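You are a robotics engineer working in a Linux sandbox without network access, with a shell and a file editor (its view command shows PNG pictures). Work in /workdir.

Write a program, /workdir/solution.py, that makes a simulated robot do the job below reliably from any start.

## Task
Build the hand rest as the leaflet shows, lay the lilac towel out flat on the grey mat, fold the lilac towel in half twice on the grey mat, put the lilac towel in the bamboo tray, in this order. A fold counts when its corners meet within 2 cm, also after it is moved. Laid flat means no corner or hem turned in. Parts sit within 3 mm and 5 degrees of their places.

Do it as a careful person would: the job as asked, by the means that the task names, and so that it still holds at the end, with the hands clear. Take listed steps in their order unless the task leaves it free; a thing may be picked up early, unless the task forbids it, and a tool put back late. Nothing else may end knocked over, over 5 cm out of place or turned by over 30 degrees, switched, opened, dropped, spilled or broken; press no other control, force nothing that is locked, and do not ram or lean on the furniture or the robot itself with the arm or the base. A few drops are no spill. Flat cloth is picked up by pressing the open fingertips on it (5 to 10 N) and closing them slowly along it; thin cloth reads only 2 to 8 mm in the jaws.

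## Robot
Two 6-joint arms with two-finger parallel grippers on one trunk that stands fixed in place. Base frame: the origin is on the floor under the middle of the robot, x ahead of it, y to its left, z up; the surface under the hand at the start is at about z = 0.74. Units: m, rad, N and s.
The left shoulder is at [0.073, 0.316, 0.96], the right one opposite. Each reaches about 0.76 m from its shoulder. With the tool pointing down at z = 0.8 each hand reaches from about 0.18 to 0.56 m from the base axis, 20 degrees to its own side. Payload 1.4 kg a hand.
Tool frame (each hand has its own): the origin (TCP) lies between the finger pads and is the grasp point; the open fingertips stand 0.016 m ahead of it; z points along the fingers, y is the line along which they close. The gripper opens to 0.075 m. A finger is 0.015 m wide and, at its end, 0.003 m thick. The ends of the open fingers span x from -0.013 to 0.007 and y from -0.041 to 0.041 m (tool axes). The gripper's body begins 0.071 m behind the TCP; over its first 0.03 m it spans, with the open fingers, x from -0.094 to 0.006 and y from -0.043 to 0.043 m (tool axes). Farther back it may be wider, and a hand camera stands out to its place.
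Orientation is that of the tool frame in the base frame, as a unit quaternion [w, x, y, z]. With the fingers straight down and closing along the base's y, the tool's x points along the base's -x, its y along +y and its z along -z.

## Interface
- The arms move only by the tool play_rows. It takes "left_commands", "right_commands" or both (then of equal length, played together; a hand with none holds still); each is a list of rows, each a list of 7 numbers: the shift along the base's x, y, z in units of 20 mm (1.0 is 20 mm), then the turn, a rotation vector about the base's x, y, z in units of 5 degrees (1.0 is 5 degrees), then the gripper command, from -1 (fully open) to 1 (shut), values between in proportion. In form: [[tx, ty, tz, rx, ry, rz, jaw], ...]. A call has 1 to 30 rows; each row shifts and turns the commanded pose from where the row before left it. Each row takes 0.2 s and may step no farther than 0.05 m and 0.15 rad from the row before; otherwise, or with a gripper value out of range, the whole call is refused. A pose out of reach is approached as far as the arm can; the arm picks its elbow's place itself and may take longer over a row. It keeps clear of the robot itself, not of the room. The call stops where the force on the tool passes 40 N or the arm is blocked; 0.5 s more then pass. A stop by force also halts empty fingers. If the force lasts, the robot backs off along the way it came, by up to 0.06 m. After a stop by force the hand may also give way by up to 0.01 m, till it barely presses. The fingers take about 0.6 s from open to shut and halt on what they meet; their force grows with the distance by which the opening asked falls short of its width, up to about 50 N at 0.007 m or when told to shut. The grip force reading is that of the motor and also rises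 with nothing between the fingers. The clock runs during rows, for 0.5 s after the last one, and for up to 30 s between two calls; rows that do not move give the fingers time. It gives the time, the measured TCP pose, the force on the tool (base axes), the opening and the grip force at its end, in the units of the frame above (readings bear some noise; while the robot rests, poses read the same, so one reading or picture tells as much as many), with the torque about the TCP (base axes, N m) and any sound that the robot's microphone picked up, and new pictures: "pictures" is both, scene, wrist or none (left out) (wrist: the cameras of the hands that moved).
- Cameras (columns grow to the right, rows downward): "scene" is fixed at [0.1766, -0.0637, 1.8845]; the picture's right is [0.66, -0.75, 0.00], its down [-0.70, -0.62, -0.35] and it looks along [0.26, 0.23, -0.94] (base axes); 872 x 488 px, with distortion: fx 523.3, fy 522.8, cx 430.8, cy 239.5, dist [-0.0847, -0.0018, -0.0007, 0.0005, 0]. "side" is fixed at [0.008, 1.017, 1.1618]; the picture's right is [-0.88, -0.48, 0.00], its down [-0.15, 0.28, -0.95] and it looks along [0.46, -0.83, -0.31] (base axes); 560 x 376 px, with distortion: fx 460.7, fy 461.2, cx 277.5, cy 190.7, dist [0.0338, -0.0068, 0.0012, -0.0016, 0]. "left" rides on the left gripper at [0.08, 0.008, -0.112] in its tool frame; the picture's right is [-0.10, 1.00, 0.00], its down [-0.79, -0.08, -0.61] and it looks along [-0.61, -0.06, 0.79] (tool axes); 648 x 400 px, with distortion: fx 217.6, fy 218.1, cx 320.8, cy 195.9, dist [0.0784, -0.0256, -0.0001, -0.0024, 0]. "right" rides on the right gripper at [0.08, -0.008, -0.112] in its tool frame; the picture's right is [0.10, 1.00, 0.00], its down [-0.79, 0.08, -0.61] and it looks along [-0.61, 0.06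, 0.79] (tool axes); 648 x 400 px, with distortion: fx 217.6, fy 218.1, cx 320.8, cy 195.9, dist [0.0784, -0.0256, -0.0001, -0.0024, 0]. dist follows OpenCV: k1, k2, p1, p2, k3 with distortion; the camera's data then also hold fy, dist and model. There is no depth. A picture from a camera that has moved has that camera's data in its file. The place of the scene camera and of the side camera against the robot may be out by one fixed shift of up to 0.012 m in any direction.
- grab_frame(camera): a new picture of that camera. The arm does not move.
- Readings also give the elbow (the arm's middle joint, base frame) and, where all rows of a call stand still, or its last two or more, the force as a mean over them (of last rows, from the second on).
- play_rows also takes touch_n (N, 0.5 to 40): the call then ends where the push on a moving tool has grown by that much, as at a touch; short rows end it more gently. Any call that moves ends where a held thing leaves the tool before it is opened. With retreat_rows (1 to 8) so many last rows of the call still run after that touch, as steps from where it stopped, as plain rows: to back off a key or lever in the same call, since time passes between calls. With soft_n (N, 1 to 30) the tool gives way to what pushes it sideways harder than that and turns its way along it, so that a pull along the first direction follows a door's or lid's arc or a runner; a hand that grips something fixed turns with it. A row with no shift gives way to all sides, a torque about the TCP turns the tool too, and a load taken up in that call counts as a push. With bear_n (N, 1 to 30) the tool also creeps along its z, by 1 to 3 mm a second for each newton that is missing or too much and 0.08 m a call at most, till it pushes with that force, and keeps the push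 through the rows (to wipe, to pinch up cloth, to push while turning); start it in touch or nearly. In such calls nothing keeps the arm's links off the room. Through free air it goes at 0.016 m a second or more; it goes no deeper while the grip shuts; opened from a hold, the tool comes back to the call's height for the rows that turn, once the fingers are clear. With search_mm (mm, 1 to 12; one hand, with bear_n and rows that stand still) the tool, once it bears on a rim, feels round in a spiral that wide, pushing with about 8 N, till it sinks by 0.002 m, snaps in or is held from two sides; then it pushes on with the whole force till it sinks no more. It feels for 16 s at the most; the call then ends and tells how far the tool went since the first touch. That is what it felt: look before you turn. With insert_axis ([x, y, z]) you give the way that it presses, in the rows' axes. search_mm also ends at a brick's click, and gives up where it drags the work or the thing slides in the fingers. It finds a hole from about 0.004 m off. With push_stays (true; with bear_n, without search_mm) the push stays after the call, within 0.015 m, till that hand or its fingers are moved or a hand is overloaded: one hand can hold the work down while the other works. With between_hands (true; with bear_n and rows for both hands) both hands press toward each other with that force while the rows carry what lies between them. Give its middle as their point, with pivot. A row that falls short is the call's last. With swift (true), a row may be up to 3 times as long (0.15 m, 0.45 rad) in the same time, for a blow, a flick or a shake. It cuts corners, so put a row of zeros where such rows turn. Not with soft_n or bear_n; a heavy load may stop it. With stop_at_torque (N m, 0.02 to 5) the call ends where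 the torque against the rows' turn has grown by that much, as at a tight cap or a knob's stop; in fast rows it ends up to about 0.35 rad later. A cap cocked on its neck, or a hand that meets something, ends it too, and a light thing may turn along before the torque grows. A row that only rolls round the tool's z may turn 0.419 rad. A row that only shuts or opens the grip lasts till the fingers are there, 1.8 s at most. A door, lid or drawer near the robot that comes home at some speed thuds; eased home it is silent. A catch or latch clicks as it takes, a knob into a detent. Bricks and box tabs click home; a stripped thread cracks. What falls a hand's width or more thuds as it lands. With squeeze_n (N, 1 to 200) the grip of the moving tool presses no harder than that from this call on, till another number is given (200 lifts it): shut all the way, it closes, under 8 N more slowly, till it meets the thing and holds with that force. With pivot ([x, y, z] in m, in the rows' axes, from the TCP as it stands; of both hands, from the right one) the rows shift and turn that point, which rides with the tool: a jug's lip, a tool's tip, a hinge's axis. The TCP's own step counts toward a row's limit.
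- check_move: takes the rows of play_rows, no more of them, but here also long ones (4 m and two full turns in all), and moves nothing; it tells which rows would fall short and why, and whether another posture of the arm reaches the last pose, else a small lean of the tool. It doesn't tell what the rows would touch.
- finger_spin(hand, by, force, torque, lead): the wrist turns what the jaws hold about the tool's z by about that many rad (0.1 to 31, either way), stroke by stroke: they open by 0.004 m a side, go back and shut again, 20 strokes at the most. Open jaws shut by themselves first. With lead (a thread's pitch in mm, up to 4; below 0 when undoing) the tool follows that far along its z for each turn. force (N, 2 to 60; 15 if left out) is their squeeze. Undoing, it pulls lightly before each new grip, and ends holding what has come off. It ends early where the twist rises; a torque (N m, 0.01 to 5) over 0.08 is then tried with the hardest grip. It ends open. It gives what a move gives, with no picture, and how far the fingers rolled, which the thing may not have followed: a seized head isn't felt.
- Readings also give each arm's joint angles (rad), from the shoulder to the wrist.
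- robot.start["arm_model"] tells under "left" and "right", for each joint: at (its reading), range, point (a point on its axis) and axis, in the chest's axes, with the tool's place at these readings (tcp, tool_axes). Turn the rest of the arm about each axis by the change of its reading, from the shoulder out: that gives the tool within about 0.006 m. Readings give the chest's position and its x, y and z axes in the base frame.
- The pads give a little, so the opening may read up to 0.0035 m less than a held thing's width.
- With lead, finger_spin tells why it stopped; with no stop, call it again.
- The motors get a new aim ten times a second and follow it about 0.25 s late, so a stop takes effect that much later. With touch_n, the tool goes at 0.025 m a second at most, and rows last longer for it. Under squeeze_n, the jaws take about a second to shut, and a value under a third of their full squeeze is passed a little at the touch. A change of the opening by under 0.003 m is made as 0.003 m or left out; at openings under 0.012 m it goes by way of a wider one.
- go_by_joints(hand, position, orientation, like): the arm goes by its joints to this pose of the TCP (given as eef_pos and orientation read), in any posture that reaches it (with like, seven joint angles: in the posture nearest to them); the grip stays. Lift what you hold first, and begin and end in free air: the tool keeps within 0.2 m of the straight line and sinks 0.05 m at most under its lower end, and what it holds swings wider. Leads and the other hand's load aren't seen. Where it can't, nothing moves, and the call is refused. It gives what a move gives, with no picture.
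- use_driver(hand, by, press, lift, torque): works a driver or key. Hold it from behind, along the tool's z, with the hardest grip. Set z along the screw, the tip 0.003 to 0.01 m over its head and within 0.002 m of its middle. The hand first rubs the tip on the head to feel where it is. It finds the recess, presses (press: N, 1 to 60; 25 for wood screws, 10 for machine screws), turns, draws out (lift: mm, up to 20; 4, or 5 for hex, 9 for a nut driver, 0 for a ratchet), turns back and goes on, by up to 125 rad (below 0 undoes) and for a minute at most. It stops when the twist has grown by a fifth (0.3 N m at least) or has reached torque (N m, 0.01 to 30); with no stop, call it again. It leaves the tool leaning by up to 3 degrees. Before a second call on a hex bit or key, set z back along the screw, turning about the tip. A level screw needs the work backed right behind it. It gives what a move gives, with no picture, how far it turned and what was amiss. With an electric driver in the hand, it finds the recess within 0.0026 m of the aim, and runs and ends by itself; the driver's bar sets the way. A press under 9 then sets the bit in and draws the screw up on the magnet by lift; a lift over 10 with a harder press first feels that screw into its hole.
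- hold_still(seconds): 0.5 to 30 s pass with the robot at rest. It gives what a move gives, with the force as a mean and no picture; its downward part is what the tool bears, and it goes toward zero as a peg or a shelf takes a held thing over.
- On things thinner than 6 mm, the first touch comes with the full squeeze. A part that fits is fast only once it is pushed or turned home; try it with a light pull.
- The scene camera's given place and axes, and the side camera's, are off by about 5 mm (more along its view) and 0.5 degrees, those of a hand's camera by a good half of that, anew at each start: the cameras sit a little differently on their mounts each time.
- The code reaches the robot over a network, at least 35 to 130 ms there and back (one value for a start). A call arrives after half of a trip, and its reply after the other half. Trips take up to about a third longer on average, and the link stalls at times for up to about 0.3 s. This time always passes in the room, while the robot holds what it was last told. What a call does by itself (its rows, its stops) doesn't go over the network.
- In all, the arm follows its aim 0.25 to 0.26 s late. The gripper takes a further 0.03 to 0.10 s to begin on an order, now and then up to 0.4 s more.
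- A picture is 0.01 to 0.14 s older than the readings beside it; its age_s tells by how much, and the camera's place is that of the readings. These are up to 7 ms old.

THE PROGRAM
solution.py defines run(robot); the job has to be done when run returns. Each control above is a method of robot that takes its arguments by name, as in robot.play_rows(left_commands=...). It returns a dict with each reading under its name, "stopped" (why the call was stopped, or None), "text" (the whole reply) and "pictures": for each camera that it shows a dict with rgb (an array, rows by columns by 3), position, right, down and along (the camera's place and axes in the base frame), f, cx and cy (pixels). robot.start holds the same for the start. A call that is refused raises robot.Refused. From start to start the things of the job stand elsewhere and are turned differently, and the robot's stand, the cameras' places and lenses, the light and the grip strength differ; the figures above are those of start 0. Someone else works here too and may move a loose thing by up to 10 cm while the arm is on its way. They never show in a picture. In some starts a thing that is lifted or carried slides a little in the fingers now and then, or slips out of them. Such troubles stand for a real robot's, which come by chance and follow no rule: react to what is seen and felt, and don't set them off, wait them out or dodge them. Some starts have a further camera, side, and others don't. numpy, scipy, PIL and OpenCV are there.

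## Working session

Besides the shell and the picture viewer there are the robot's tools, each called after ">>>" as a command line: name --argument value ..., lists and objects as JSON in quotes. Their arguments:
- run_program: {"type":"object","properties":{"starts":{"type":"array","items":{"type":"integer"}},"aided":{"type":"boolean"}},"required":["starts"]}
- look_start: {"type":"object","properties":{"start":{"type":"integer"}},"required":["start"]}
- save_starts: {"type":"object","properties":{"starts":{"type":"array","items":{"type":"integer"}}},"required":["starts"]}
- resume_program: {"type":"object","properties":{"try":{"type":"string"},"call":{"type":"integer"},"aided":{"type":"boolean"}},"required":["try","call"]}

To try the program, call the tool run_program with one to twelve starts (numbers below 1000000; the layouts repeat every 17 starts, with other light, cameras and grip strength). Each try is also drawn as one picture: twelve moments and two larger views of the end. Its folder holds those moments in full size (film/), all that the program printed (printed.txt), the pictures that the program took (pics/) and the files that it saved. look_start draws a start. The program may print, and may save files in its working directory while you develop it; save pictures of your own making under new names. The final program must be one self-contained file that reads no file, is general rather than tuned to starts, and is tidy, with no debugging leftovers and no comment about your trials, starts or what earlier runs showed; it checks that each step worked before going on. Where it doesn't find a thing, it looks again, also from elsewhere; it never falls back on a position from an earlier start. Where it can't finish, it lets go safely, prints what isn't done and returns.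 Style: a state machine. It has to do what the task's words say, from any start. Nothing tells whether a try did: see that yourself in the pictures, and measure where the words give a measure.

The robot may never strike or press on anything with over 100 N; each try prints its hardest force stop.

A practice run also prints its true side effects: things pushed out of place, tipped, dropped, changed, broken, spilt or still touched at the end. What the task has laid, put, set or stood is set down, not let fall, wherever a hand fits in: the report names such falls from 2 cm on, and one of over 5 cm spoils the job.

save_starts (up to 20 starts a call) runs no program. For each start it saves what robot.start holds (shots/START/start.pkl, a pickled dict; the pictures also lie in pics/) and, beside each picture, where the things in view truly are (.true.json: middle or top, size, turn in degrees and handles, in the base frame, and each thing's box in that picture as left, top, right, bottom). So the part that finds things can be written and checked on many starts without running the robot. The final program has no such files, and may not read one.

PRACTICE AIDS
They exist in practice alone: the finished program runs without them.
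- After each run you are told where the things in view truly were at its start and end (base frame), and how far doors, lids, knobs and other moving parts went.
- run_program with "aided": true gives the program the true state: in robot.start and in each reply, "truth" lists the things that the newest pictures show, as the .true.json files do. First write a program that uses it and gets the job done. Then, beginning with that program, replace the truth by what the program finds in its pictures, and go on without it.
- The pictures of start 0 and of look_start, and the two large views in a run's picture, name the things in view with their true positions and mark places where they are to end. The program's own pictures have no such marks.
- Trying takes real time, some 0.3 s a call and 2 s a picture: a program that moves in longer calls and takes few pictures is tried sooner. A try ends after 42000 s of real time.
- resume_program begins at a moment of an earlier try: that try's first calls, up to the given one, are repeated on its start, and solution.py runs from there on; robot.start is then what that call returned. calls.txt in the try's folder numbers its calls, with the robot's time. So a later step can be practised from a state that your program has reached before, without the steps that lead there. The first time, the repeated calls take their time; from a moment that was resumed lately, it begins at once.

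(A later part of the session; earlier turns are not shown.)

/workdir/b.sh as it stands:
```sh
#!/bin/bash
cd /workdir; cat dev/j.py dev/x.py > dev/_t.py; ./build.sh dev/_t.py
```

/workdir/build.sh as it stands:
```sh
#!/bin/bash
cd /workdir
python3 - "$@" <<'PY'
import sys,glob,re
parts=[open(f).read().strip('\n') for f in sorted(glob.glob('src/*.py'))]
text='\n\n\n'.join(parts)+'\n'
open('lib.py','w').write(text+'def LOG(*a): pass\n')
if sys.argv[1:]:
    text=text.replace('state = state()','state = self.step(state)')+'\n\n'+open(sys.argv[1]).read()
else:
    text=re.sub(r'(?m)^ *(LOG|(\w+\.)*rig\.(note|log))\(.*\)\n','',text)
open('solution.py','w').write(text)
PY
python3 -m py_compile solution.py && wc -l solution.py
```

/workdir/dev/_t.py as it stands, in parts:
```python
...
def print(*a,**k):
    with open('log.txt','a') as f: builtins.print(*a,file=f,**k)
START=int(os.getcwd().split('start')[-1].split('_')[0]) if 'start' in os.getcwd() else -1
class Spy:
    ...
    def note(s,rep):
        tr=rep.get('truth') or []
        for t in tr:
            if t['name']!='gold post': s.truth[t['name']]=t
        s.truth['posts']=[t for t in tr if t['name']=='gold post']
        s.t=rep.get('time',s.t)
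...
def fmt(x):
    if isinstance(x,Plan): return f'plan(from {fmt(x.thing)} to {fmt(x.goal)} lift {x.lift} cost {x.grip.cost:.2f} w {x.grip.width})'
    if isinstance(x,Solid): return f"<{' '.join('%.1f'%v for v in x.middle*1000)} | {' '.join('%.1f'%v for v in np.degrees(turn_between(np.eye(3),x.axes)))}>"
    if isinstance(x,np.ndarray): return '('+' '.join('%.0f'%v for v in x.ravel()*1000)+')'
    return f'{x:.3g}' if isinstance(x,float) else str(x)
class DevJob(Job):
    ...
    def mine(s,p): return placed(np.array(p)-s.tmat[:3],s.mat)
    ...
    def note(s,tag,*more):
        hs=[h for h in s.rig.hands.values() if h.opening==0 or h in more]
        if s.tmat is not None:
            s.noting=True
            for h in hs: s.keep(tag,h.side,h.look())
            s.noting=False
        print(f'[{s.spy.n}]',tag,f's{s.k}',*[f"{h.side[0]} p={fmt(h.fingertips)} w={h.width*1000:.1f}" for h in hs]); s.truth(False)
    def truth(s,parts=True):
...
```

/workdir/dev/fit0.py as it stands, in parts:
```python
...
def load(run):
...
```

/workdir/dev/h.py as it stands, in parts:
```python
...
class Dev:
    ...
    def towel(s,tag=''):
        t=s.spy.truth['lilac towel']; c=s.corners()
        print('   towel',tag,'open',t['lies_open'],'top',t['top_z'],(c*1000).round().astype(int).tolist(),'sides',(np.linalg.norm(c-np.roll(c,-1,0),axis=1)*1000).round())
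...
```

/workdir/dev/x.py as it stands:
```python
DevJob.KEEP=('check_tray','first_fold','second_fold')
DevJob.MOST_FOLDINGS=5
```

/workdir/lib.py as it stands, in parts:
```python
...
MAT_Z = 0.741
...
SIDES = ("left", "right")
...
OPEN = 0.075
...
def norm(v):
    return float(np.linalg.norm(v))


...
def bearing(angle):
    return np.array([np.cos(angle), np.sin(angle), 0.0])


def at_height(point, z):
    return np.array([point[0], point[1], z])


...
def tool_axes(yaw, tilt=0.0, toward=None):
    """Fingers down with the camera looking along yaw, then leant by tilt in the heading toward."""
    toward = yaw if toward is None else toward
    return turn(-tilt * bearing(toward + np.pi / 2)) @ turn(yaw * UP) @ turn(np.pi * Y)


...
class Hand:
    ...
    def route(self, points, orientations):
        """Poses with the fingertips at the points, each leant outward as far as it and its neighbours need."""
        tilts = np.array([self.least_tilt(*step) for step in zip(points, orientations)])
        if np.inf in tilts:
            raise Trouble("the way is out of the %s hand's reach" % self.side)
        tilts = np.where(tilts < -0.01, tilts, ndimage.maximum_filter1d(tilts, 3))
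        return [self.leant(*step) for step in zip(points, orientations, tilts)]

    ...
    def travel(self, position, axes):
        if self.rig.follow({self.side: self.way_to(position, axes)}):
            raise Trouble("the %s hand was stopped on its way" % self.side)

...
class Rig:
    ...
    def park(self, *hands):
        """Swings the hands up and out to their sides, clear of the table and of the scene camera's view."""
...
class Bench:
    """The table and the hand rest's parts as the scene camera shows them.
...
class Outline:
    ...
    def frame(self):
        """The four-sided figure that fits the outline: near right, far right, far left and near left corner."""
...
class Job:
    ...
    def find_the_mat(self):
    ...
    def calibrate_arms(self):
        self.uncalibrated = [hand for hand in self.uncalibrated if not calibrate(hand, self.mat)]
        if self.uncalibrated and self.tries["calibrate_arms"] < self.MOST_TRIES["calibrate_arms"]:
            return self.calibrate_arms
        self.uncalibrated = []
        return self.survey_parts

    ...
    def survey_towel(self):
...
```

```bash
cd /workdir && cat > dev/callof.py <<'E'
import sys,glob,os
for a in sys.argv[1:]:
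    run,ns=a.split(':'); P=sorted(int(os.path.basename(f).split('_')[0]) for f in glob.glob(f'/workdir/runs/{run}/pics/*.png')); P=[p for p in P if p]
    C=[l.split() for l in open(f'/workdir/runs/{run}/calls.txt') if 'grab_frame' in l]
    print(run,len(P),len(C),[(n,C[P.index(int(n))][:2]) for n in ns.split(',')])
E
python3 dev/callof.py 094_start166:254,271,346 094_start164:341,369,445,547 094_start165:254,427 094_start170:279,296
cat > dev/x_base.py <<'E'
def show(s,tag,look=True):
    if look: s.note(tag,s.hand)
    c=s.mine(s.spy.truth['lilac towel']['own_corners'])
    if not hasattr(s,'order'): s.order=np.argsort(c[:,2])
    c=c[s.order]
    print('   >>',tag,fmt(c[0]),*[fmt(x-c[0]) for x in c[1:]],'G%.0f'%(1000*max(norm((a-b)[:2]) for a in c for b in c)),'tips',fmt(s.hand.fingertips),'w%.1f'%(1000*s.hand.width),s.rig.reply[s.hand.side+'_force'])
def begin(robot):
    t=robot.start['time']; robot.start['time']=0; s=DevJob(robot); rig=s.rig; f=f'/workdir/my/cal_s{START}.pkl'; s.hand=rig.right
    if os.path.exists(f):
        s.mat,rig.scene_change,rig.greys,c=pickle.load(open(f,'rb'))
        for a in SIDES: rig.hands[a].errors,rig.hands[a].mount=c[a]
    else:
        s.find_the_mat(); s.calibrate_arms()
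        pickle.dump((s.mat,rig.scene_change,rig.greys,{a:(h.errors,h.mount) for a,h in rig.hands.items()}),open(f,'wb'))
    s.uncalibrated=[]; s.bench=B=Bench.__new__(Bench); B.foot=B.cushion=None; B.filled=[]; B.posts=[]; B.close_looks=[]
    s.done=4; s.folds=2; s.overhang=[0.008,0.005]; s.survey_towel()
    s.tmat=np.r_[s.spy.truth['grey mat']['top'],0]
    return s
E
cat dev/x_base.py > dev/x.py; cat >> dev/x.py <<'E'
def run(robot):
    s=begin(robot); hand=s.hand; show(s,'start',False)
    nr,fr,fl,nl=s.towel.frame(); print(fmt(s.towel.frame()))
    hand.opening=OPEN
    for p,yaw in (((nr+nl)/2,0.0),(nr,0.0),(nl,0.0)):
        try:
            hand.travel(*hand.route([at_height(p-0.01*bearing(yaw),MAT_Z+0.045)],[tool_axes(yaw,0.2)])[0]); show(s,'look')
        except Trouble as e: print(e)
    s.rig.park(); s.hand=hand=s.rig.left
    hand.travel(*hand.route([at_height((nl+fl)/2+0.03*Y,MAT_Z+0.035)],[tool_axes(-1.5,0.5)])[0]); show(s,'look')
E
./b.sh
```

```text
094_start166 267 267 [('254', ['219', '377.3']), ('271', ['235', '409.0']), ('346', ['306', '561.0'])]
094_start164 338 338 [('341', ['302', '508.8']), ('369', ['329', '558.8']), ('445', ['402', '719.3']), ('547', ['502', '936.7'])]
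094_start165 262 262 [('254', ['220', '304.7']), ('427', ['384', '624.7'])]
094_start170 251 251 [('279', ['240', '383.6']), ('296', ['256', '418.0'])]
2615 solution.py
```

>>> resume_program --try "094_start166" --call 235 --aided true

```text
start 166: the program ran to its end; ended at 499 s after 53 calls; force stops 0; side effects: none; picture: runs/095_start166/film.png
truly, at the start (base frame, m): hand rest foot middle [0.543, 0.184, 0.75], turned 22.0 degrees; wrist cushion middle [0.484, 0.371, 0.76], turned 153.0 degrees; gold post middle [0.354, 0.191, 0.772], turned 122.0 degrees; gold post middle [0.307, 0.284, 0.772], turned 37.0 degrees; gold post middle [0.328, 0.425, 0.772], turned 48.0 degrees; lilac towel middle [0.406, -0.406, 0.76], its own corners [[0.474, -0.311, 0.743], [0.444, -0.439, 0.743], [0.47, -0.498, 0.749], [0.274, -0.355, 0.75]], 33% lying open; grey mat top [0.462, -0.05, 0.741], turned -90.0 degrees; tray top [0.627, -0.38, 0.745], turned -90.0 degrees
truly, at the end (base frame, m): hand rest foot middle [0.45, 0.274, 0.749], turned -24.0 degrees; wrist cushion middle [0.449, 0.275, 0.821], turned 156.0 degrees; gold post middle [0.514, 0.246, 0.779], turned 135.0 degrees; gold post middle [0.45, 0.275, 0.779], turned 36.0 degrees; gold post middle [0.385, 0.303, 0.779], turned 24.0 degrees; lilac towel middle [0.359, 0.04, 0.754], its own corners [[0.294, 0.12, 0.754], [0.286, 0.099, 0.765], [0.286, 0.102, 0.746], [0.283, 0.098, 0.752]], 27% lying open; grey mat top [0.462, -0.05, 0.741], turned -90.0 degrees; tray top [0.627, -0.38, 0.745], turned -90.0 degrees; leaflet middle [0.807, 0.189, 0.873], turned -79.0 degrees
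```

```bash
cd /workdir; grep -v '^     T' runs/095_start166/log.txt | cut -c1-200; cat dev/sheet.py | head -20; ls runs/095_start166/*.png
```

```text
[22] cal left 10 0.958 0.993
[43] cal right 10 0.95 0.995
[44] tray 0.657 (637 -374) 0
[44] rectangle (149 157 150 165) 0.0107 0.0641
   >> start (293 106 746) (-3 -4 6) (8 18 8) (0 -3 19) G25 tips (145 -574 963) w74.8 [0.5, 1.0, -1.1]
(301 -35 745 450 -25 745 439 132 745 289 130 745)
[46] look s2 r p=(283 48 787) w=74.8
   >> look (293 106 746) (-3 -4 6) (8 18 8) (0 -3 19) G25 tips (283 48 787) w74.8 [-0.5, 0.3, 1.0]
[48] look s3 r p=(294 -36 787) w=74.8
   >> look (293 106 746) (-3 -4 6) (8 18 8) (0 -3 19) G25 tips (294 -36 787) w74.8 [0.7, -0.7, 0.1]
[50] look s4 r p=(278 133 787) w=74.8
   >> look (293 106 746) (-3 -4 6) (8 18 8) (0 -3 19) G25 tips (278 133 787) w74.8 [0.1, 0.2, 0.9]
[53] look s5 l p=(364 162 773) w=75.0
   >> look (293 106 746) (-3 -4 6) (8 18 8) (0 -3 19) G25 tips (364 162 773) w75.0 [-0.3, -0.7, 1.3]
import sys,glob,cv2,numpy as np,os
# usage: sheet.py cols width files...
cols=int(sys.argv[1]); W=int(sys.argv[2]); fs=sys.argv[3:]; H=W*400//648
ims=[]
for f in fs:
    im=cv2.imread(f); k=min(W/im.shape[1],H/im.shape[0]); im=cv2.resize(im,None,fx=k,fy=k,interpolation=cv2.INTER_AREA)
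    g=np.log(0.45)/np.log(im.mean()/255); im=(255*(im/255)**min(g,1)).astype(np.uint8)
    o=np.zeros((H,W,3),np.uint8); o[:im.shape[0],:im.shape[1]]=im[:H,:W]
    cv2.putText(o,f.split('/')[-2].split('_')[-1][5:]+' '+os.path.basename(f)[:-4],(3,14),0,0.5,(0,255,0),1); ims.append(o)
while len(ims)%cols: ims.append(np.zeros((H,W,3),np.uint8))
cv2.imwrite('/workdir/my/a.png',np.vstack([np.hstack(ims[i:i+cols]) for i in range(0,len(ims),cols)]))
runs/095_start166/film.png
runs/095_start166/s001_x_scene.png
runs/095_start166/s002_look_right.png
runs/095_start166/s003_look_right.png
runs/095_start166/s004_look_right.png
runs/095_start166/s005_look_left.png
```

```bash
cd /workdir && cat > dev/cs.py <<'E'
import sys,glob,cv2,numpy as np,os
cols=int(sys.argv[1]); box=list(map(int,sys.argv[2].split(','))); k=float(sys.argv[3]); ims=[]
for f in sys.argv[4:]:
    im=cv2.imread(f)[box[1]:box[3],box[0]:box[2]][::-1,::-1]
    im=cv2.resize(im,None,fx=k,fy=k,interpolation=cv2.INTER_CUBIC); g=min(1,np.log(.45)/np.log(im.mean()/255)); im=(255*(im/255)**g).astype(np.uint8); cv2.putText(im,os.path.basename(f)[:-4],(3,14),0,0.5,(0,255,0),1); ims.append(im)
while len(ims)%cols: ims.append(ims[0]*0)
cv2.imwrite('/workdir/my/a.png',np.vstack([np.hstack(ims[i:i+cols]) for i in range(0,len(ims),cols)]))
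E
python3 dev/cs.py 2 120,0,530,230 1.6 runs/095_start166/s00[2-5]*.png
```

```text
(no output)
```

View /workdir/my/a.png

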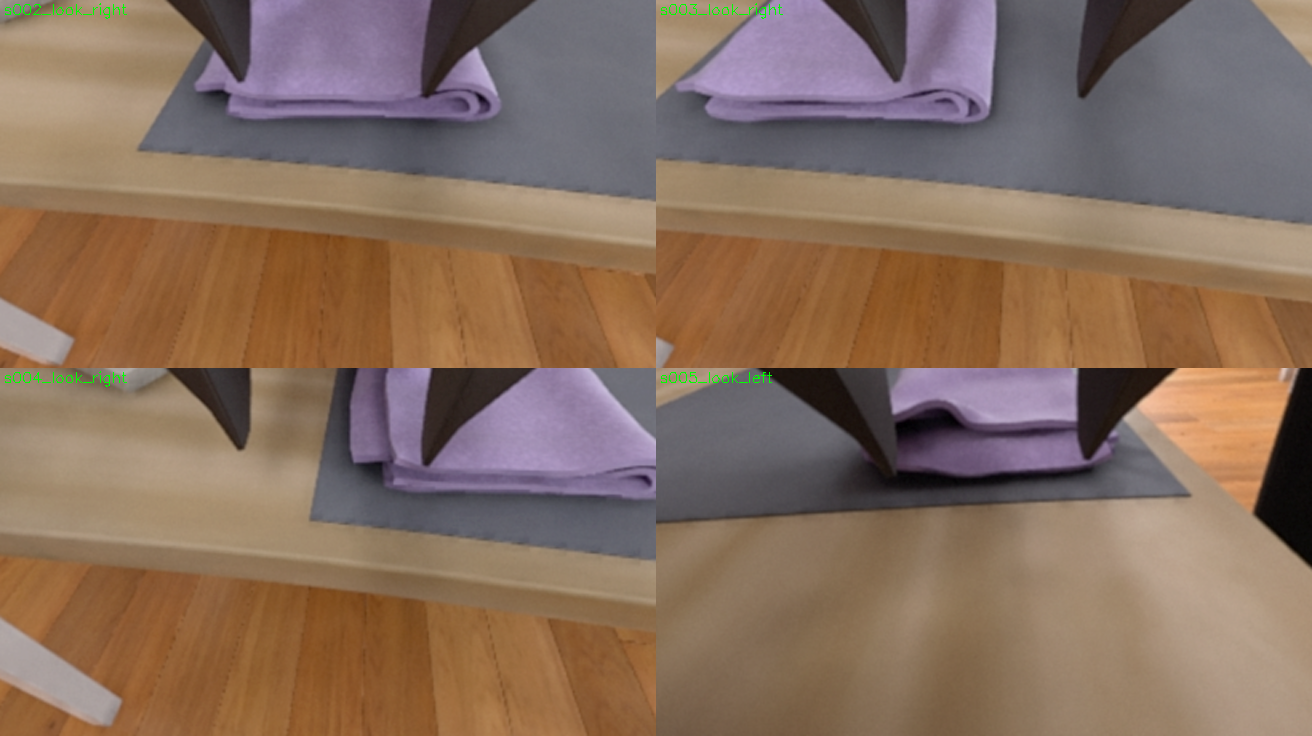

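```bash
cd /workdir && ls && wc -l src/* && cat src/55_transfer.py
```

```text
__pycache__
b.sh
build.sh
dev
lib.py
log.txt
my
pics
runs
shots
solution.py
src
src_ctx5a
start0
    51 src/00_head.py
   158 src/10_geom.py
   137 src/20_camera.py
   263 src/30_rig.py
   174 src/40_calib.py
   284 src/45_parts_sight.py
   233 src/50_towel_sight.py
   181 src/55_transfer.py
   275 src/57_assembly.py
   210 src/60_towel.py
   254 src/65_towel_steps.py
   245 src/90_job.py
  2465 total
# ---------------------------------------------------------------------------------------------
# Moving rigid parts
# ---------------------------------------------------------------------------------------------

LIFTS = (0.004, 0.012, 0.035, 0.06, 0.09, 0.12)
Grip = collections.namedtuple("Grip", "cost tool opening width lifts", defaults=[LIFTS[1:]])
Plan = collections.namedtuple("Plan", "cost thing grip goal lift")
NUDGES = np.vstack([0 * X, 0.0035 * arc(np.array([0, 3, 1, 4, 2, 5]) * np.pi / 3),
                    0.007 * arc(np.array([0, 4, 2, 6, 1, 5, 3, 7]) * np.pi / 4)])


def clearance(points, boxes):
    """The least distance from the points to any of the boxes."""
    return min([np.linalg.norm(np.maximum(np.abs(solid.own(points)) - size / 2, 0), axis=1).min()
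                for solid, size in boxes], default=1.0)


def box_points(size):
    return np.array(list(itertools.product(*[np.linspace(-s / 2, s / 2, 2 + int(s / 0.02)) for s in size])))


def way_between(start, goal, lift, count=9):
    """A thing's places from over its start to over its goal, all at the height of the lift."""
    level = max(start.middle[2] + lift, goal.middle[2] + min(lift, 0.015))
    steps = [start.toward(goal, share) for share in np.linspace(0, 1, count)]
    return [step.raised(level - step.middle[2]) for step in steps]


def plan_transfer(hand, size, choices, goals, boxes):
    """The cheapest way to take a thing by one of the (thing, grip) choices to one of the (cost, place) goals."""
    shape = box_points(size)

    def fits(tool, opening, margin):
        points = tool.points(hand_shape(opening))
        return hand.reaches(*tool) and points[:, 2].min() > TABLE_Z + 0.001 and clearance(points, boxes) > margin

    def stands_at(place, grip, opening, margin):
        return all(fits(place.raised(height).carrying(grip.tool), opening, margin) for height in (0.0, 0.05))

    def passes(plan, margin):
        way = way_between(plan.thing, plan.goal, plan.lift, 17)
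        return (stands_at(plan.goal, plan.grip, plan.grip.width + 0.016, margin)
                and all(clearance(step.points(shape), boxes) > margin + 0.003 for step in way[2:-2])
                and all(fits(step.carrying(plan.grip.tool), plan.grip.width, margin + 0.003) for step in way))

    def failures(tool):
        return sum(norm(tool.middle - other.middle) < 0.02 and norm(turn_between(tool.axes, other.axes)) < 0.17
                   for other in hand.failed_grips)

    plans = []
    choices = [(thing, grip._replace(cost=grip.cost + 0.25 * failures(thing.carrying(grip.tool))))
               for thing, grip in choices]
    for margin, penalty in ((0.01, 0.0), (0.002, 0.5)):
        takes = [(thing, grip) for thing, grip in choices if stands_at(thing, grip, grip.opening, margin)]
        for (thing, grip), (cost, goal) in itertools.product(takes, goals):
            cost += penalty + grip.cost + 0.04 * np.arccos(np.clip(np.sum(thing.axes * goal.axes) / 2 - 0.5, -1, 1))
            plans += [(Plan(cost + 4 * lift, thing, grip, goal, lift), margin) for lift in grip.lifts]
    return next((plan for plan, margin in sorted(plans, key=lambda pair: pair[0].cost) if passes(plan, margin)), None)


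class Load:
    """A part on its way in a hand; offset is where the tool is in the part's own frame."""

    def __init__(self, hand, plan, name):
        self.hand, self.plan, self.name, self.offset = hand, plan, name, plan.grip.tool
        self.origin = plan.thing

    def __enter__(self):
        return self

    def __exit__(self, kind, *_):
        """Whatever went wrong, a part that is still in the hand is set down where it was taken."""
        if kind:
            self.hand.failed_grips.append(self.plan.thing.carrying(self.plan.grip.tool))
        if kind and self.hand.opening == 0.0:
            with contextlib.suppress(Trouble):
                self.check()
                self.go([self.place.raised(0.02)] + way_between(self.origin, self.plan.goal, self.plan.lift)[::-1],
                        speed=0.12)
                self.lower(self.origin, 0.01)
            self.release()

    @property
    def place(self):
        return self.hand.pose.carrying(self.offset.relative(Solid.level(0 * X)))

    def seen_at(self, place):
        self.offset = place.relative(self.hand.pose)

    def check(self):
        if abs(self.hand.width - self.plan.grip.width) > 0.008:
            raise Trouble("the %s is not in the hand" % self.name)

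    def hover(self, place, *points):
        """The picture from the open hand round this place of the part, drawn back till the points show."""
        tool = place.carrying(self.offset)
        behind = max([tool.own(point)[0] - 0.07 for point in points] + [0.0])
        back = at_height(tool.axes[:, 0], 0.0)
        self.hand.opening = self.plan.grip.opening
        for share in np.linspace(1, 0, 5):
            position = tool.middle + back * share * behind / (back @ back)
            if self.hand.reaches(position, tool.axes, 0.05):
                break
        self.hand.travel(position, tool.axes)
        return self.hand.look()

    def take(self, thing, height, squeeze):
        """Goes down round the part from just above it and closes the jaws."""
        hand, tool = self.hand, thing.carrying(self.offset)
        hand.settle(*tool.raised(height))
        for _ in range(2):
            hand.move(*tool, touch_n=5)
            if hand.position[2] < tool.middle[2] + 0.003:
                break
        if hand.position[2] > tool.middle[2] + 0.006:
            raise Trouble("the fingers met something over the %s" % self.name)
        hand.grip(0.0, squeeze_n=squeeze)
        hand.rig.note("took")
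        self.origin = thing
        self.check()

    def go(self, places, **options):
        stopped = self.hand.rig.follow({self.hand.side: [place.carrying(self.offset) for place in places]}, **options)
        self.check()
        return stopped

    def carry(self, goal):
        """Lifts the part and takes it to over its goal."""
        way = way_between(self.plan.thing, goal, self.plan.lift)
        shift = at_height(self.place.middle - way[0].middle, 0.0)
        way = [step.nudged(np.r_[shift * share, 0, 0, 0]) for step, share in zip(way, np.linspace(1, 0, len(way)))]
        for places, speed in ((way[:1], 0.1), (way[1:], 0.15)):
            if self.go(places, speed=speed) and norm(self.place.middle - places[-1].middle) > 0.012:
                raise Trouble("the %s was stopped on its way" % self.name)

    def lower(self, goal, height):
        """Lowers the part from this height over its goal till it touches; gives how far above the goal that is."""
        self.hand.settle(*goal.raised(height).carrying(self.offset))
        self.go([goal.raised(-0.01)], touch_n=4)
        return self.place.middle[2] - goal.middle[2]

    def press(self, goal, force):
        """Pushes the part down with this force; gives how far above its goal it then is."""
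        self.hand.rig.play({self.hand.side: [row_for(0 * X, 0 * X, 0.0)] * 6}, bear_n=force, insert_axis=[0, 0, -1])
        self.check()
        return self.place.middle[2] - goal.middle[2]

    def drag(self, goal, force):
        """Slides the part over the table to its goal, bearing down on it all the way."""
        self.press(goal, force)
        self.go([Solid(at_height(goal.middle, self.place.middle[2]), self.place.axes)],
                speed=0.06, bear_n=force, insert_axis=[0, 0, -1])

    def fit_into(self, seat, depth, aside, sight=lambda seat: seat):
        """Pushes the part home in a seat so deep; sight(seat) finds the seat anew from just above it.

        The part is first set on the rim beside the seat, so that how far it sinks is known by feel."""
        rim = seat.raised(depth).nudged(np.r_[aside, 0, 0, 0])
        self.lower(rim, 0.012)
        rim_height = self.press(rim, 6) + 0.0015
        if not -0.009 < rim_height < 0.015:
            raise Trouble("the %s did not meet its seat" % self.name)
        self.seen_at(self.place.raised(-rim_height))
        self.hand.rig.log("rim", rim_height)
        for nudge in NUDGES:
            self.go([self.place.raised(0.008), seat.raised(depth + 0.012)], speed=0.08, rest=1)
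            seat = sight(seat)
            aim = Solid(seat.points(nudge), seat.axes)
            self.lower(aim, depth + 0.005)
            high = self.press(aim, 7)
            if high < depth - 0.004:
                high = self.press(aim, 16)
            self.hand.rig.log("pressed", high, self.place.middle - seat.middle)
            self.hand.rig.note("pressed")
            if -0.008 < high < 0.002:
                return self.release()
        raise Trouble("the %s would not go home" % self.name)

    def release(self):
        self.hand.grip(min(self.plan.grip.opening, self.plan.grip.width + 0.016), rows=4)
        self.hand.rig.follow({self.hand.side: self.hand.over(*self.hand.pose)[:3]}, speed=0.12)
```

```bash
cd /workdir && cat src/57_assembly.py && cat src/90_job.py
```

```text
# ---------------------------------------------------------------------------------------------
# Building the hand rest
# ---------------------------------------------------------------------------------------------

OFF_MAT = 0.12
SPINS = np.arange(0, 2 * np.pi, np.pi / 10)


def tips_at(point, axes):
    """The tool with the lowest corner of its fingertips at the point's height, and their middle over the point."""
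    ends = np.array([[-0.011, 0, TIP], [0.007, 0, TIP]]) @ axes.T
    return Solid(point - at_height(ends.mean(0), ends[:, 2].min()), axes)


def foot_grips():
    """Across the foot's middle; or, only to slide it, by the middle hole and an end hole or a long side."""
    for half, tilt in itertools.product((0.0, np.pi), np.arange(0.0, 0.6, 0.05)):
        yield Grip(0.5 * tilt + 0.1, tips_at(-0.004 * UP, tool_axes(half, tilt)), OPEN, 0.069, LIFTS)
        for (across, opening, width), sign in itertools.product(((X, 0.067, 0.051), (Y, 0.041, 0.027)), (1, -1)):
            point = at_height(sign * across * (opening / 2 + 0.0015), FOOT[2] / 2 - 0.008)
            tool = tips_at(point, tool_axes(heading(across) - np.pi / 2 + half, tilt))
            yield Grip(0.5 * abs(tilt - 0.1) + 0.1 * across[1], tool, opening, width, LIFTS[:1])


def foot_hooks():
    """The shut fingers hooked into the middle hole, to draw a far foot nearer without turning it."""
    for spin, tilt in itertools.product(SPINS, np.arange(0.3, 0.9, 0.05)):
        tool = tips_at(0.006 * bearing(spin) + (FOOT[2] / 2 - 0.008) * UP, tool_axes(spin, tilt))
        yield Grip(tilt, tool, 0.0, 0.0, [0.0])


def post_grip(tilt, below=0.012):
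    return Grip(tilt, Solid((POST_LENGTH / 2 - below) * UP + 0.003 * -X, tool_axes(0.0, tilt)), 0.046, 0.021)


def cushion_grips():
    """Across the cushion's middle, where it has no leaning to tip in the fingers."""
    for tilt in np.arange(0.0, 0.8, 0.05):
        yield Grip(tilt, Solid(-0.003 * X + 0.002 * UP, tool_axes(0.0, tilt)), OPEN, 0.053)


def spine(middles, yaw, size):
    """Points along the middle line of a long part, for each of its places."""
    return middles[:, None] + np.linspace(-0.5, 0.5, 9)[:, None] * (size[0] - 0.7 * size[1]) * bearing(yaw)[:2]


def least_on(bench, field, middles, yaw, size):
    """The least that a field of distances leaves beside a long part, for each of its places."""
    return sample(field, bench.chart.cells(spine(middles, yaw, size))).min(1) - 0.55 * size[1]


def spot_costs(hand, bench, middles, yaw, size, off_mat):
    """What speaks against these places for a long part: being near the mat, or too far or too near for the arm."""
    outward = middles - SHOULDER[hand.side][:2]
    crowding = np.maximum(0, off_mat - least_on(bench, bench.off_mat, middles, yaw, size))
    return (100 * crowding ** 2 + 15 * np.maximum(0, np.linalg.norm(outward, axis=1) - 0.44)
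            + 8 * np.maximum(0, 0.28 - spine(middles, yaw, size)[..., 0].min(1))
            + 0.1 * np.abs(wrap(yaw - np.arctan2(outward[:, 1], outward[:, 0]), np.pi)))


def spots_for(hand, bench, thing, size, room, off_mat, sliding=False):
    """The best free place for a long part at each turn, with its cost; when sliding, with a free way there."""
    middles, spots = bench.chart.points[::4, ::4].reshape(-1, 2), []
    shift = middles - thing.middle[:2]
    for twist in np.linspace(-np.pi / 2, np.pi / 2, 13):
        free = least_on(bench, room, middles, thing.yaw + twist, size)
        cost = (spot_costs(hand, bench, middles, thing.yaw + twist, size, off_mat) + 10 * (free < 0.012)
                + 12 * np.maximum(0, 0.03 - free) + 0.3 * np.linalg.norm(shift, axis=1))
        for share in np.linspace(0.2, 0.85, 5) if sliding else []:
            cost += 10 * (least_on(bench, room, middles - (1 - share) * shift, thing.yaw + share * twist, size) < 0.005)
        if cost.min() < 10:
            middle = at_height(middles[cost.argmin()], thing.middle[2])
            spots.append((cost.min(), Solid.level(middle, thing.yaw + twist)))
    return spots


def foot_spots(hand, bench, sliding, *gone):
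    return spots_for(hand, bench, bench.foot, FOOT, bench.room((bench.foot, FOOT), *gone), OFF_MAT, sliding)


def foot_cost(hand, bench, foot):
    return spot_costs(hand, bench, foot.middle[None, :2], foot.yaw, FOOT, OFF_MAT)[0]


def cushion_is_in_the_way(hand, bench):
    """Whether the foot would find a much better place if the cushion were gone."""
    now, then = (min([cost for cost, _ in foot_spots(hand, bench, False, *gone)], default=10.0)
                 for gone in ([], [(bench.cushion, CUSHION)]))
    return then < min(now, foot_cost(hand, bench, bench.foot)) - 0.4


def plan_foot(hand, bench):
    """A move that takes the foot to a place clearly better for building and for the towel; None if there is none."""
    foot, spots = bench.foot, foot_spots(hand, bench, True) + foot_spots(hand, bench, False)
    nearer = [Solid(foot.toward(spot, share).middle, foot.axes) for _, spot in spots for share in (0.3, 0.5, 0.7)]

    def plan(grips, goals):
        goals = [(cost, goal) for cost, goal in goals if cost < foot_cost(hand, bench, foot) - 0.3]
        return plan_transfer(hand, FOOT, [(foot, grip) for grip in grips], goals, bench.obstacles(foot))

    is_far = norm((foot.middle - SHOULDER[hand.side])[:2]) > 0.52
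    return (plan(foot_grips(), spots)
            or plan(foot_hooks(), [(foot_cost(hand, bench, spot), spot) for spot in nearer if is_far]))


def seen_again(fit, view, guess, name):
    solid, share = fit_about(fit, view, guess)
    LOG("share", name, share, solid.middle - guess.middle)
    if share < 0.62:
        raise Trouble("the %s is not where it was" % name)
    return solid


def move_foot(hand, plan):
    with Load(hand, plan, "foot") as load:
        foot = seen_again(fit_foot, load.hover(plan.thing.raised(0.024)), plan.thing, "foot")
        hand.rig.log("foot", foot, plan)
        load.take(foot, 0.018, 25 if plan.lift < 0.01 else 200)
        load.seen_at(Solid(at_height(load.place.middle, plan.thing.middle[2]), foot.axes))
        if plan.lift:
            load.carry(plan.goal)
            load.lower(plan.goal, min(plan.lift, 0.008))
        else:
            load.drag(plan.goal, 8)
        hand.rig.note("carried")
        load.release()


def take_post(load, bench, post):
    """Looks at the post again from above and takes it."""
    others = [other for other in bench.posts + bench.seated() if other is not post]
    seen = post_near(load.hover(load.plan.thing.raised(0.05)), post, others)
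    load.hand.rig.log("post", seen, load.plan)
    if seen is None or stands(seen) != stands(post) or norm(seen.middle - post.middle) > 0.025:
        bench.close_looks += [seen] if seen else []
        raise Trouble("the post is not where it was")
    twist = 0.0 if stands(post) else wrap(heading(seen.axes[:, 2]) - heading(post.axes[:, 2]), np.pi)
    seen = Solid(seen.middle, turn(twist * UP) @ load.plan.thing.axes)
    load.take(seen, 0.034, 40)
    load.seen_at(seen)


def standing_grips(hand, post):
    radial = azimuth(hand.side, post.middle)
    return [(post.spun(radial + spin), post_grip(tilt)._replace(cost=tilt + 0.05 * abs(wrap(spin))))
            for spin in SPINS for tilt in np.arange(0.0, 0.85, 0.1)]


def lying_grips(post):
    """Across a lying post by either end, with the tool leaning along it one way or the other."""
    for half, tilt in itertools.product((0.0, np.pi), np.arange(-0.65, 0.8, 0.05)):
        thing = Solid(post.middle, turn(half * UP) @ post.axes)
        lying = lying_post(post.middle[:2], 0.0, post.middle[2] - POST[0] / 2)
        tool = tips_at(lying.middle + [0.012 * np.sign(-tilt), 0.0, -0.008], tool_axes(0.0, tilt))
        yield thing, Grip(0.3 * abs(tilt), lying.relative(tool), 0.046, 0.021)


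def post_spots(hand, bench, post):
    """A few free places for a post that are in easy reach, with their costs."""
    room, points = bench.room((post, POST))[::4, ::4].ravel(), bench.chart.points[::4, ::4].reshape(-1, 2)
    reach = np.linalg.norm(points - SHOULDER[hand.side][:2], axis=1)
    cost = (10 * np.maximum(0, 0.06 - room) + 3 * np.abs(reach - 0.37)
            + np.linalg.norm(points - post.middle[:2], axis=1) + 10 * (room < 0.025)
            + 0.4 * (bench.off_mat[::4, ::4].ravel() < 0.02))
    for _ in range(8):
        best = cost.argmin()
        if cost[best] < 10:
            yield cost[best], points[best]
        cost = np.where(np.linalg.norm(points - points[best], axis=1) < 0.05, np.inf, cost)


def stand_post_up(hand, bench, post):
    """Stands a fallen post on its end; if it lies badly for that, lays it where that can be done."""
    choices, spots = list(lying_grips(post)), list(post_spots(hand, bench, post))
    upright = [(cost, standing_post(place).spun(spin).spun(half, Y))
               for cost, place in spots for spin in SPINS[::2] for half in (0.0, np.pi)]
    across = [(cost + 0.6, lying_post(place, azimuth(hand.side, place) + sign * np.pi / 2))
              for cost, place in spots for sign in (1, -1)]
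    plan = plan_transfer(hand, POST, choices, upright + across, bench.obstacles(post))
    if plan is None:
        raise Trouble("there is no way to pick a fallen post up")
    with Load(hand, plan, "post") as load:
        take_post(load, bench, post)
        load.carry(plan.goal)
        load.lower(plan.goal, 0.01)
        hand.rig.note("stood")
        load.release()


def behind_posts(view, posts):
    """The view with what these posts hide blanked out."""
    view = view.standing(view.position, view.axes)
    for post in posts:
        view.hidden = view.hidden | grown(post_pixels(view, post), 2)
    return view


def fit_one_post(hand, bench, post):
    """Takes a standing post and pushes it home in an empty hole."""
    empty = [hole for hole, filled in zip(HOLES, bench.filled) if not filled]
    hole = max(empty, key=lambda hole: norm(bench.foot.points(hole) - post.middle))
    seat = Solid.level(seated_post(bench.foot, hole).middle, azimuth(hand.side, bench.foot.points(hole)))
    plan = plan_transfer(hand, POST, standing_grips(hand, post),
                         [(0.1 * abs(wrap(spin)), seat.spun(spin)) for spin in SPINS], bench.obstacles(post))
    if plan is None:
        raise Trouble("there is no way to take a post to the foot")

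    def sight(seat):
        view = hand.look()
        held = fit_post(view, load.place, IN_HAND, on_wood=False)[0]
        foot = seen_again(fit_foot, behind_posts(view, [held] + bench.seated()),
                          bench.foot.nudged(np.r_[seat.middle - plan.goal.middle, 0, 0, 0]), "foot")
        found = Solid(seated_post(foot, hole).middle, seat.axes)
        held = fit_post(view, held.raised(found.middle[2] - seat.middle[2]), IN_HAND, on_wood=False)[0]
        hand.rig.log("over", foot, load.place.relative(held))
        hand.rig.note("over")
        if norm((held.middle - load.place.middle)[:2]) > 0.007:
            raise Trouble("the post has turned in the fingers")
        load.seen_at(Solid(held.middle, load.place.axes))
        return found

    with Load(hand, plan, "post") as load:
        take_post(load, bench, post)
        aside = bench.foot.axes[:, 1] * np.copysign(0.016, bench.foot.own(SHOULDER[hand.side])[1])
        load.carry(plan.goal.nudged(np.r_[aside + HOLE_DEPTH * UP, 0, 0, 0]))
        load.fit_into(plan.goal, HOLE_DEPTH, aside, sight)


def plan_cushion(hand, bench, goals):
    """The load of the cushion for one of the goals; a hand that must lean across it rolls it as it closes."""
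    choices = [(bench.cushion.spun(half).spun(roll, X).raised(0.03 * abs(roll)),
                grip._replace(cost=grip.cost + 1.5 * abs(roll)))
               for half in (0.0, np.pi) for roll in np.arange(-0.35, 0.36, 0.07) for grip in cushion_grips()]
    plan = plan_transfer(hand, CUSHION, choices, goals, bench.obstacles(bench.cushion))
    if plan is None:
        raise Trouble("there is no way to move the cushion")
    return Load(hand, plan, "cushion")


def take_cushion(load, bench):
    view = load.hover(load.plan.thing.raised(0.06), *bench.cushion.points(BOX_CORNERS * CUSHION))
    cushion = seen_again(fit_cushion, view, bench.cushion, "cushion")
    load.hand.rig.log("cushion", cushion, 1.0, load.plan)
    load.hand.rig.note("cushion", load.hand)
    thing = cushion.carrying(bench.cushion.relative(load.plan.thing))
    load.take(thing, 0.04, 45)
    along = thing.axes[:, 0]
    load.seen_at(load.place.nudged(np.r_[along * (along @ (thing.middle - load.place.middle)), 0, 0, 0]))


def shelve_cushion(hand, bench):
    """Sets the cushion down on the mat for the time being."""
    room = np.where(bench.off_mat < 0.02, bench.room((bench.cushion, CUSHION)), 0.0)
    spots = spots_for(hand, bench, bench.cushion, CUSHION, room, -1.0)
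    with plan_cushion(hand, bench, [(cost, spot.spun(half)) for cost, spot in spots for half in (0.0, np.pi)]) as load:
        take_cushion(load, bench)
        load.carry(load.plan.goal)
        load.lower(load.plan.goal, 0.008)
        load.release()


def fit_the_cushion(hand, bench):
    """Takes the cushion and pushes its sockets home over the posts."""
    with plan_cushion(hand, bench, [(0.0, seated_cushion(bench.foot).spun(half)) for half in (0.0, np.pi)]) as load:
        goal = load.plan.goal
        view = load.hover(goal.raised(SOCKET_DEPTH + 0.004), *bench.foot.points(BOX_CORNERS * FOOT))
        foot = seen_again(fit_foot, behind_posts(view, bench.seated()), bench.foot, "foot")
        hand.rig.log("foot", foot)
        hand.rig.note("foot", hand)
        seat = seated_cushion(foot).carrying(seated_cushion(bench.foot).relative(goal))
        take_cushion(load, bench)
        aside = 0.015 * seat.axes[:, 1]
        load.carry(seat.nudged(np.r_[aside + SOCKET_DEPTH * UP, 0, 0, 0]))
        hand.rig.note("carried")
        load.fit_into(seat, SOCKET_DEPTH, aside)
# ---------------------------------------------------------------------------------------------
# The job
# ---------------------------------------------------------------------------------------------

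class Job:
    """The state machine: each state is a method that does one step and gives the next state.

    After every step, and after every trouble, a survey finds out from a new picture how things stand."""

    MOST_TRIES = collections.defaultdict(lambda: 36, find_the_mat=4, calibrate_arms=3, survey_parts=32,
                                         survey_towel=280, spread_towel=100, pull_towel=70, unfold_towel=50)
    MOST_REFOLDS = 17
    GOALS = ("build the hand rest", "lay the towel out flat", "fold the towel once", "fold the towel again",
             "put the towel in the tray")

    def __init__(self, robot):
        self.robot, self.rig = robot, Rig(robot)
        self.tries, self.failures, self.done = collections.Counter(), collections.Counter(), 0
        self.mat = self.bench = self.plan = self.tray = None
        self.view = self.towel = self.flat = self.overhang = None
        self.uncalibrated, self.cushion_pressed = list(self.rig.hands.values()), False
        self.folds, self.pulled, self.tried_places = 0, False, []

    def run(self):
        state = self.find_the_mat
        while state:
            name = state.__name__
            self.tries[name] += 1
            if self.tries[name] > self.MOST_TRIES[name]:
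                break
            try:
                state = state()
                self.failures[name] = 0
            except (Trouble, self.robot.Refused, *UNREADABLE) as trouble:
                print("%s: %s" % (name.replace("_", " "), trouble))
                self.failures[name] += 1
                state = self.recover
        if state:
            self.let_go_safely()
            print("Not done: " + ", ".join(self.GOALS[self.done:]))

    def let_go_safely(self):
        with contextlib.suppress(Trouble, self.robot.Refused):
            if self.done:
                put_cloth_down(self.rig, spread_middle(self.mat))
            self.rig.park()

    def recover(self):
        self.tries["recover"] = 0
        self.let_go_safely()
        if self.uncalibrated:
            return self.calibrate_arms if self.mat is not None else self.find_the_mat
        return self.survey_towel if self.done else self.survey_parts

    # Getting ready

    def find_the_mat(self):
        self.rig.park()
        view = self.rig.grab("scene")
        found = find_mat(view)
        if found is None:
            raise Trouble("the mat does not show")
        self.mat, self.rig.scene_change = found
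        self.rig.greys["scene"] = mat_colour([view.nudged(self.rig.scene_change)], self.mat)
        return self.calibrate_arms

    def calibrate_arms(self):
        self.uncalibrated = [hand for hand in self.uncalibrated if not calibrate(hand, self.mat)]
        if self.uncalibrated and self.tries["calibrate_arms"] < self.MOST_TRIES["calibrate_arms"]:
            return self.calibrate_arms
        self.uncalibrated = []
        return self.survey_parts

    # The hand rest

    def survey_parts(self):
        hand = self.rig.left
        self.rig.park()
        self.bench = bench = Bench(self.rig.scene(), self.mat, self.bench)
        if bench.topped and self.cushion_pressed:
            self.done = 1
            return self.survey_towel
        self.cushion_pressed = False
        if bench.foot is None or bench.cushion is None or not (bench.posts or all(bench.filled)):
            raise Trouble("not all parts of the hand rest show")
        if bench.topped:
            return self.move_cushion_aside
        if not any(bench.filled) and self.tries["move_cushion_aside"] + self.tries["place_foot"] < 5:
            if cushion_is_in_the_way(hand, bench):
                return self.move_cushion_aside
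            self.plan = plan_foot(hand, bench)
            if self.plan:
                return self.place_foot
        if all(bench.filled):
            return self.fit_cushion
        return self.fit_post if stands(self.next_post) else self.stand_post

    @property
    def next_post(self):
        """The loose post nearest to the foot, but rather one that has not been tried where it is."""
        return min(self.bench.posts, key=lambda post: norm(post.middle - self.bench.foot.middle)
                   + sum(norm(post.middle - place) < 0.015 for place in self.tried_places) // 2)

    def move_cushion_aside(self):
        shelve_cushion(self.rig.left, self.bench)
        return self.survey_parts

    def place_foot(self):
        move_foot(self.rig.left, self.plan)
        return self.survey_parts

    def stand_post(self):
        post = self.next_post
        self.tried_places.append(post.middle)
        stand_post_up(self.rig.left, self.bench, post)
        return self.survey_parts

    def fit_post(self):
        post = self.next_post
        self.tried_places.append(post.middle)
        fit_one_post(self.rig.left, self.bench, post)
        return self.survey_parts

    def fit_cushion(self):
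        fit_the_cushion(self.rig.left, self.bench)
        self.cushion_pressed, self.tried_places = True, []
        return self.survey_parts

    # The towel

    @property
    def boxes(self):
        return self.bench.obstacles() + rim_of(self.tray) + [drop_before(self.mat)]

    def survey_towel(self):
        self.rig.park()
        self.view = view = self.rig.scene()
        self.tray = find_tray(view, self.mat) or self.tray
        table = Chart(self.mat[:2] + [-0.32, -0.65], self.mat[:2] + [0.42, 0.35], 0.002)
        self.towel = towel = Outline.find(view, table)
        if towel is None or self.tray is None:
            raise Trouble("the towel or the tray does not show")
        if self.folds == 2 and norm((towel.middle - self.tray.middle)[:2]) < 0.05:
            return self.check_tray
        if any(self.failures[step] >= 3 for step in ("first_fold", "second_fold", "put_away")):
            self.failures.clear()
            return self.fold_anew
        on_mat = towel.beyond(Solid.level(self.mat[:3], self.mat[3]), MAT_SIZE) < (0.008 if self.folds else 0.0)
        for folds, shape, state in ((2, QUARTER, self.check_second_fold), (1, HALF, self.check_first_fold),
                                    (0, FLAT, self.first_fold)):
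            if folds <= self.folds and on_mat and towel.is_rectangle(*shape):
                self.folds, self.done = folds, 2 + folds
                return state
        was_folded, self.folds, self.done = self.folds and towel.area < 0.6 * TOWEL ** 2, 0, 1
        return self.unfold_towel if was_folded else self.spread_towel

    def freshness(self, *corners):
        """Less for corners at places where the towel was tried before and has stayed."""
        return 0.3 ** sum(norm(corner.tip - place) < 0.012 for corner in corners for place in self.tried_places)

    def spread_towel(self):
        """Hangs the towel by a hem where one shows; else pulls it open and hangs it by any two places in turn."""
        score, corners, length = best_hem(self.rig, self.towel, self.boxes, self.freshness)
        LOG("pair", score, length, *[c.tip for c in (corners or {}).values()])
        is_promising = score >= 0.04 and self.towel.area >= 0.4 * TOWEL ** 2
        if not (is_promising or self.pulled and score >= 0.001):
            return self.pull_towel
        self.tried_places += [corner.tip for corner in corners.values()]
        self.pulled = False
        hang_and_lay(self.rig, corners, length, self.boxes, spread_middle(self.mat))
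        return self.survey_towel

    def pull_towel(self):
        hand = self.rig.right
        start, goal = runway(hand, self.mat, self.boxes)
        corner = best_lead(hand, self.towel, goal, self.boxes, self.freshness)
        if corner is None:
            return self.unfold_towel
        LOG("drag", hand.side, corner.tip, corner.score, goal)
        self.tried_places.append(corner.tip)
        pull_open(self.rig, take_corners(self.rig, {hand: corner}, self.boxes)[hand], start, goal)
        self.pulled = True
        return self.survey_towel

    def unfold_towel(self):
        pinch = take_top_layer(self.rig, self.towel, self.towel.outermost(unit(X - Y)).tip, self.boxes)
        LOG("ridge", pinch.hand.side, pinch.point)
        pull_open(self.rig, pinch, *runway(pinch.hand, self.mat, self.boxes))
        self.pulled = True
        return self.survey_towel

    def first_fold(self):
        self.folds, self.flat, self.overhang = 1, self.towel, None
        fold_once(self.rig, self.towel, self.boxes)
        return self.survey_towel

    @property
    def may_fold_anew(self):
        return self.tries["fold_anew"] < self.MOST_REFOLDS

    def fold_anew(self):
        self.folds, self.done, self.tried_places = 0, 1, []
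        return self.unfold_towel

    def check_first_fold(self):
        self.overhang = self.overhang or self.towel.overhang(self.flat)
        LOG("overhang", np.array(self.overhang))
        return self.fold_anew if max(self.overhang) > FOLD_GAP and self.may_fold_anew else self.second_fold

    def second_fold(self):
        self.folds = 2
        fold_again(self.rig, self.towel, self.boxes)
        return self.survey_towel

    def check_second_fold(self):
        """Sorts out a fold that is plainly off; the close check follows in the tray, where a hand has room to look."""
        corner = OpenCorner(self.view, self.towel.middle, MAT_Z)
        gap = corner.gap(corner.bottom_reckoned(self.overhang[0]))
        LOG("gap", gap)
        return self.fold_anew if gap > FOLD_GAP + 0.008 and self.may_fold_anew else self.put_away

    def put_away(self):
        put_in_tray(self.rig, self.towel, self.tray, self.boxes)
        return self.survey_towel

    def check_tray(self):
        """Asks for a margin that covers the error of measuring, and for less of it as the tries run out."""
        if self.towel.beyond(self.tray, TRAY) < 0.0 and self.towel.is_rectangle(*QUARTER):
            corner, bottom = OpenCorner(self.view, self.towel.middle, TRAY_Z), None
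            with contextlib.suppress(Trouble):
                bottom = corner.bottom_seen(look_from_low(self.rig.right, corner))
            self.rig.park()
            gap = corner.gap(bottom or corner.bottom_reckoned(self.overhang[0]))
            margin = (0.0033 if bottom else 0.005) * ramp(self.MOST_REFOLDS - self.tries["fold_anew"], 3, 9)
            LOG("gap", gap, margin, bottom is not None)
            if gap < FOLD_GAP - margin:
                return None
        if self.may_fold_anew:
            return self.fold_anew
        print("Not done: the towel does not lie in the tray with its corners within 2 cm")
        return None


def run(robot):
    Job(robot).run()
```

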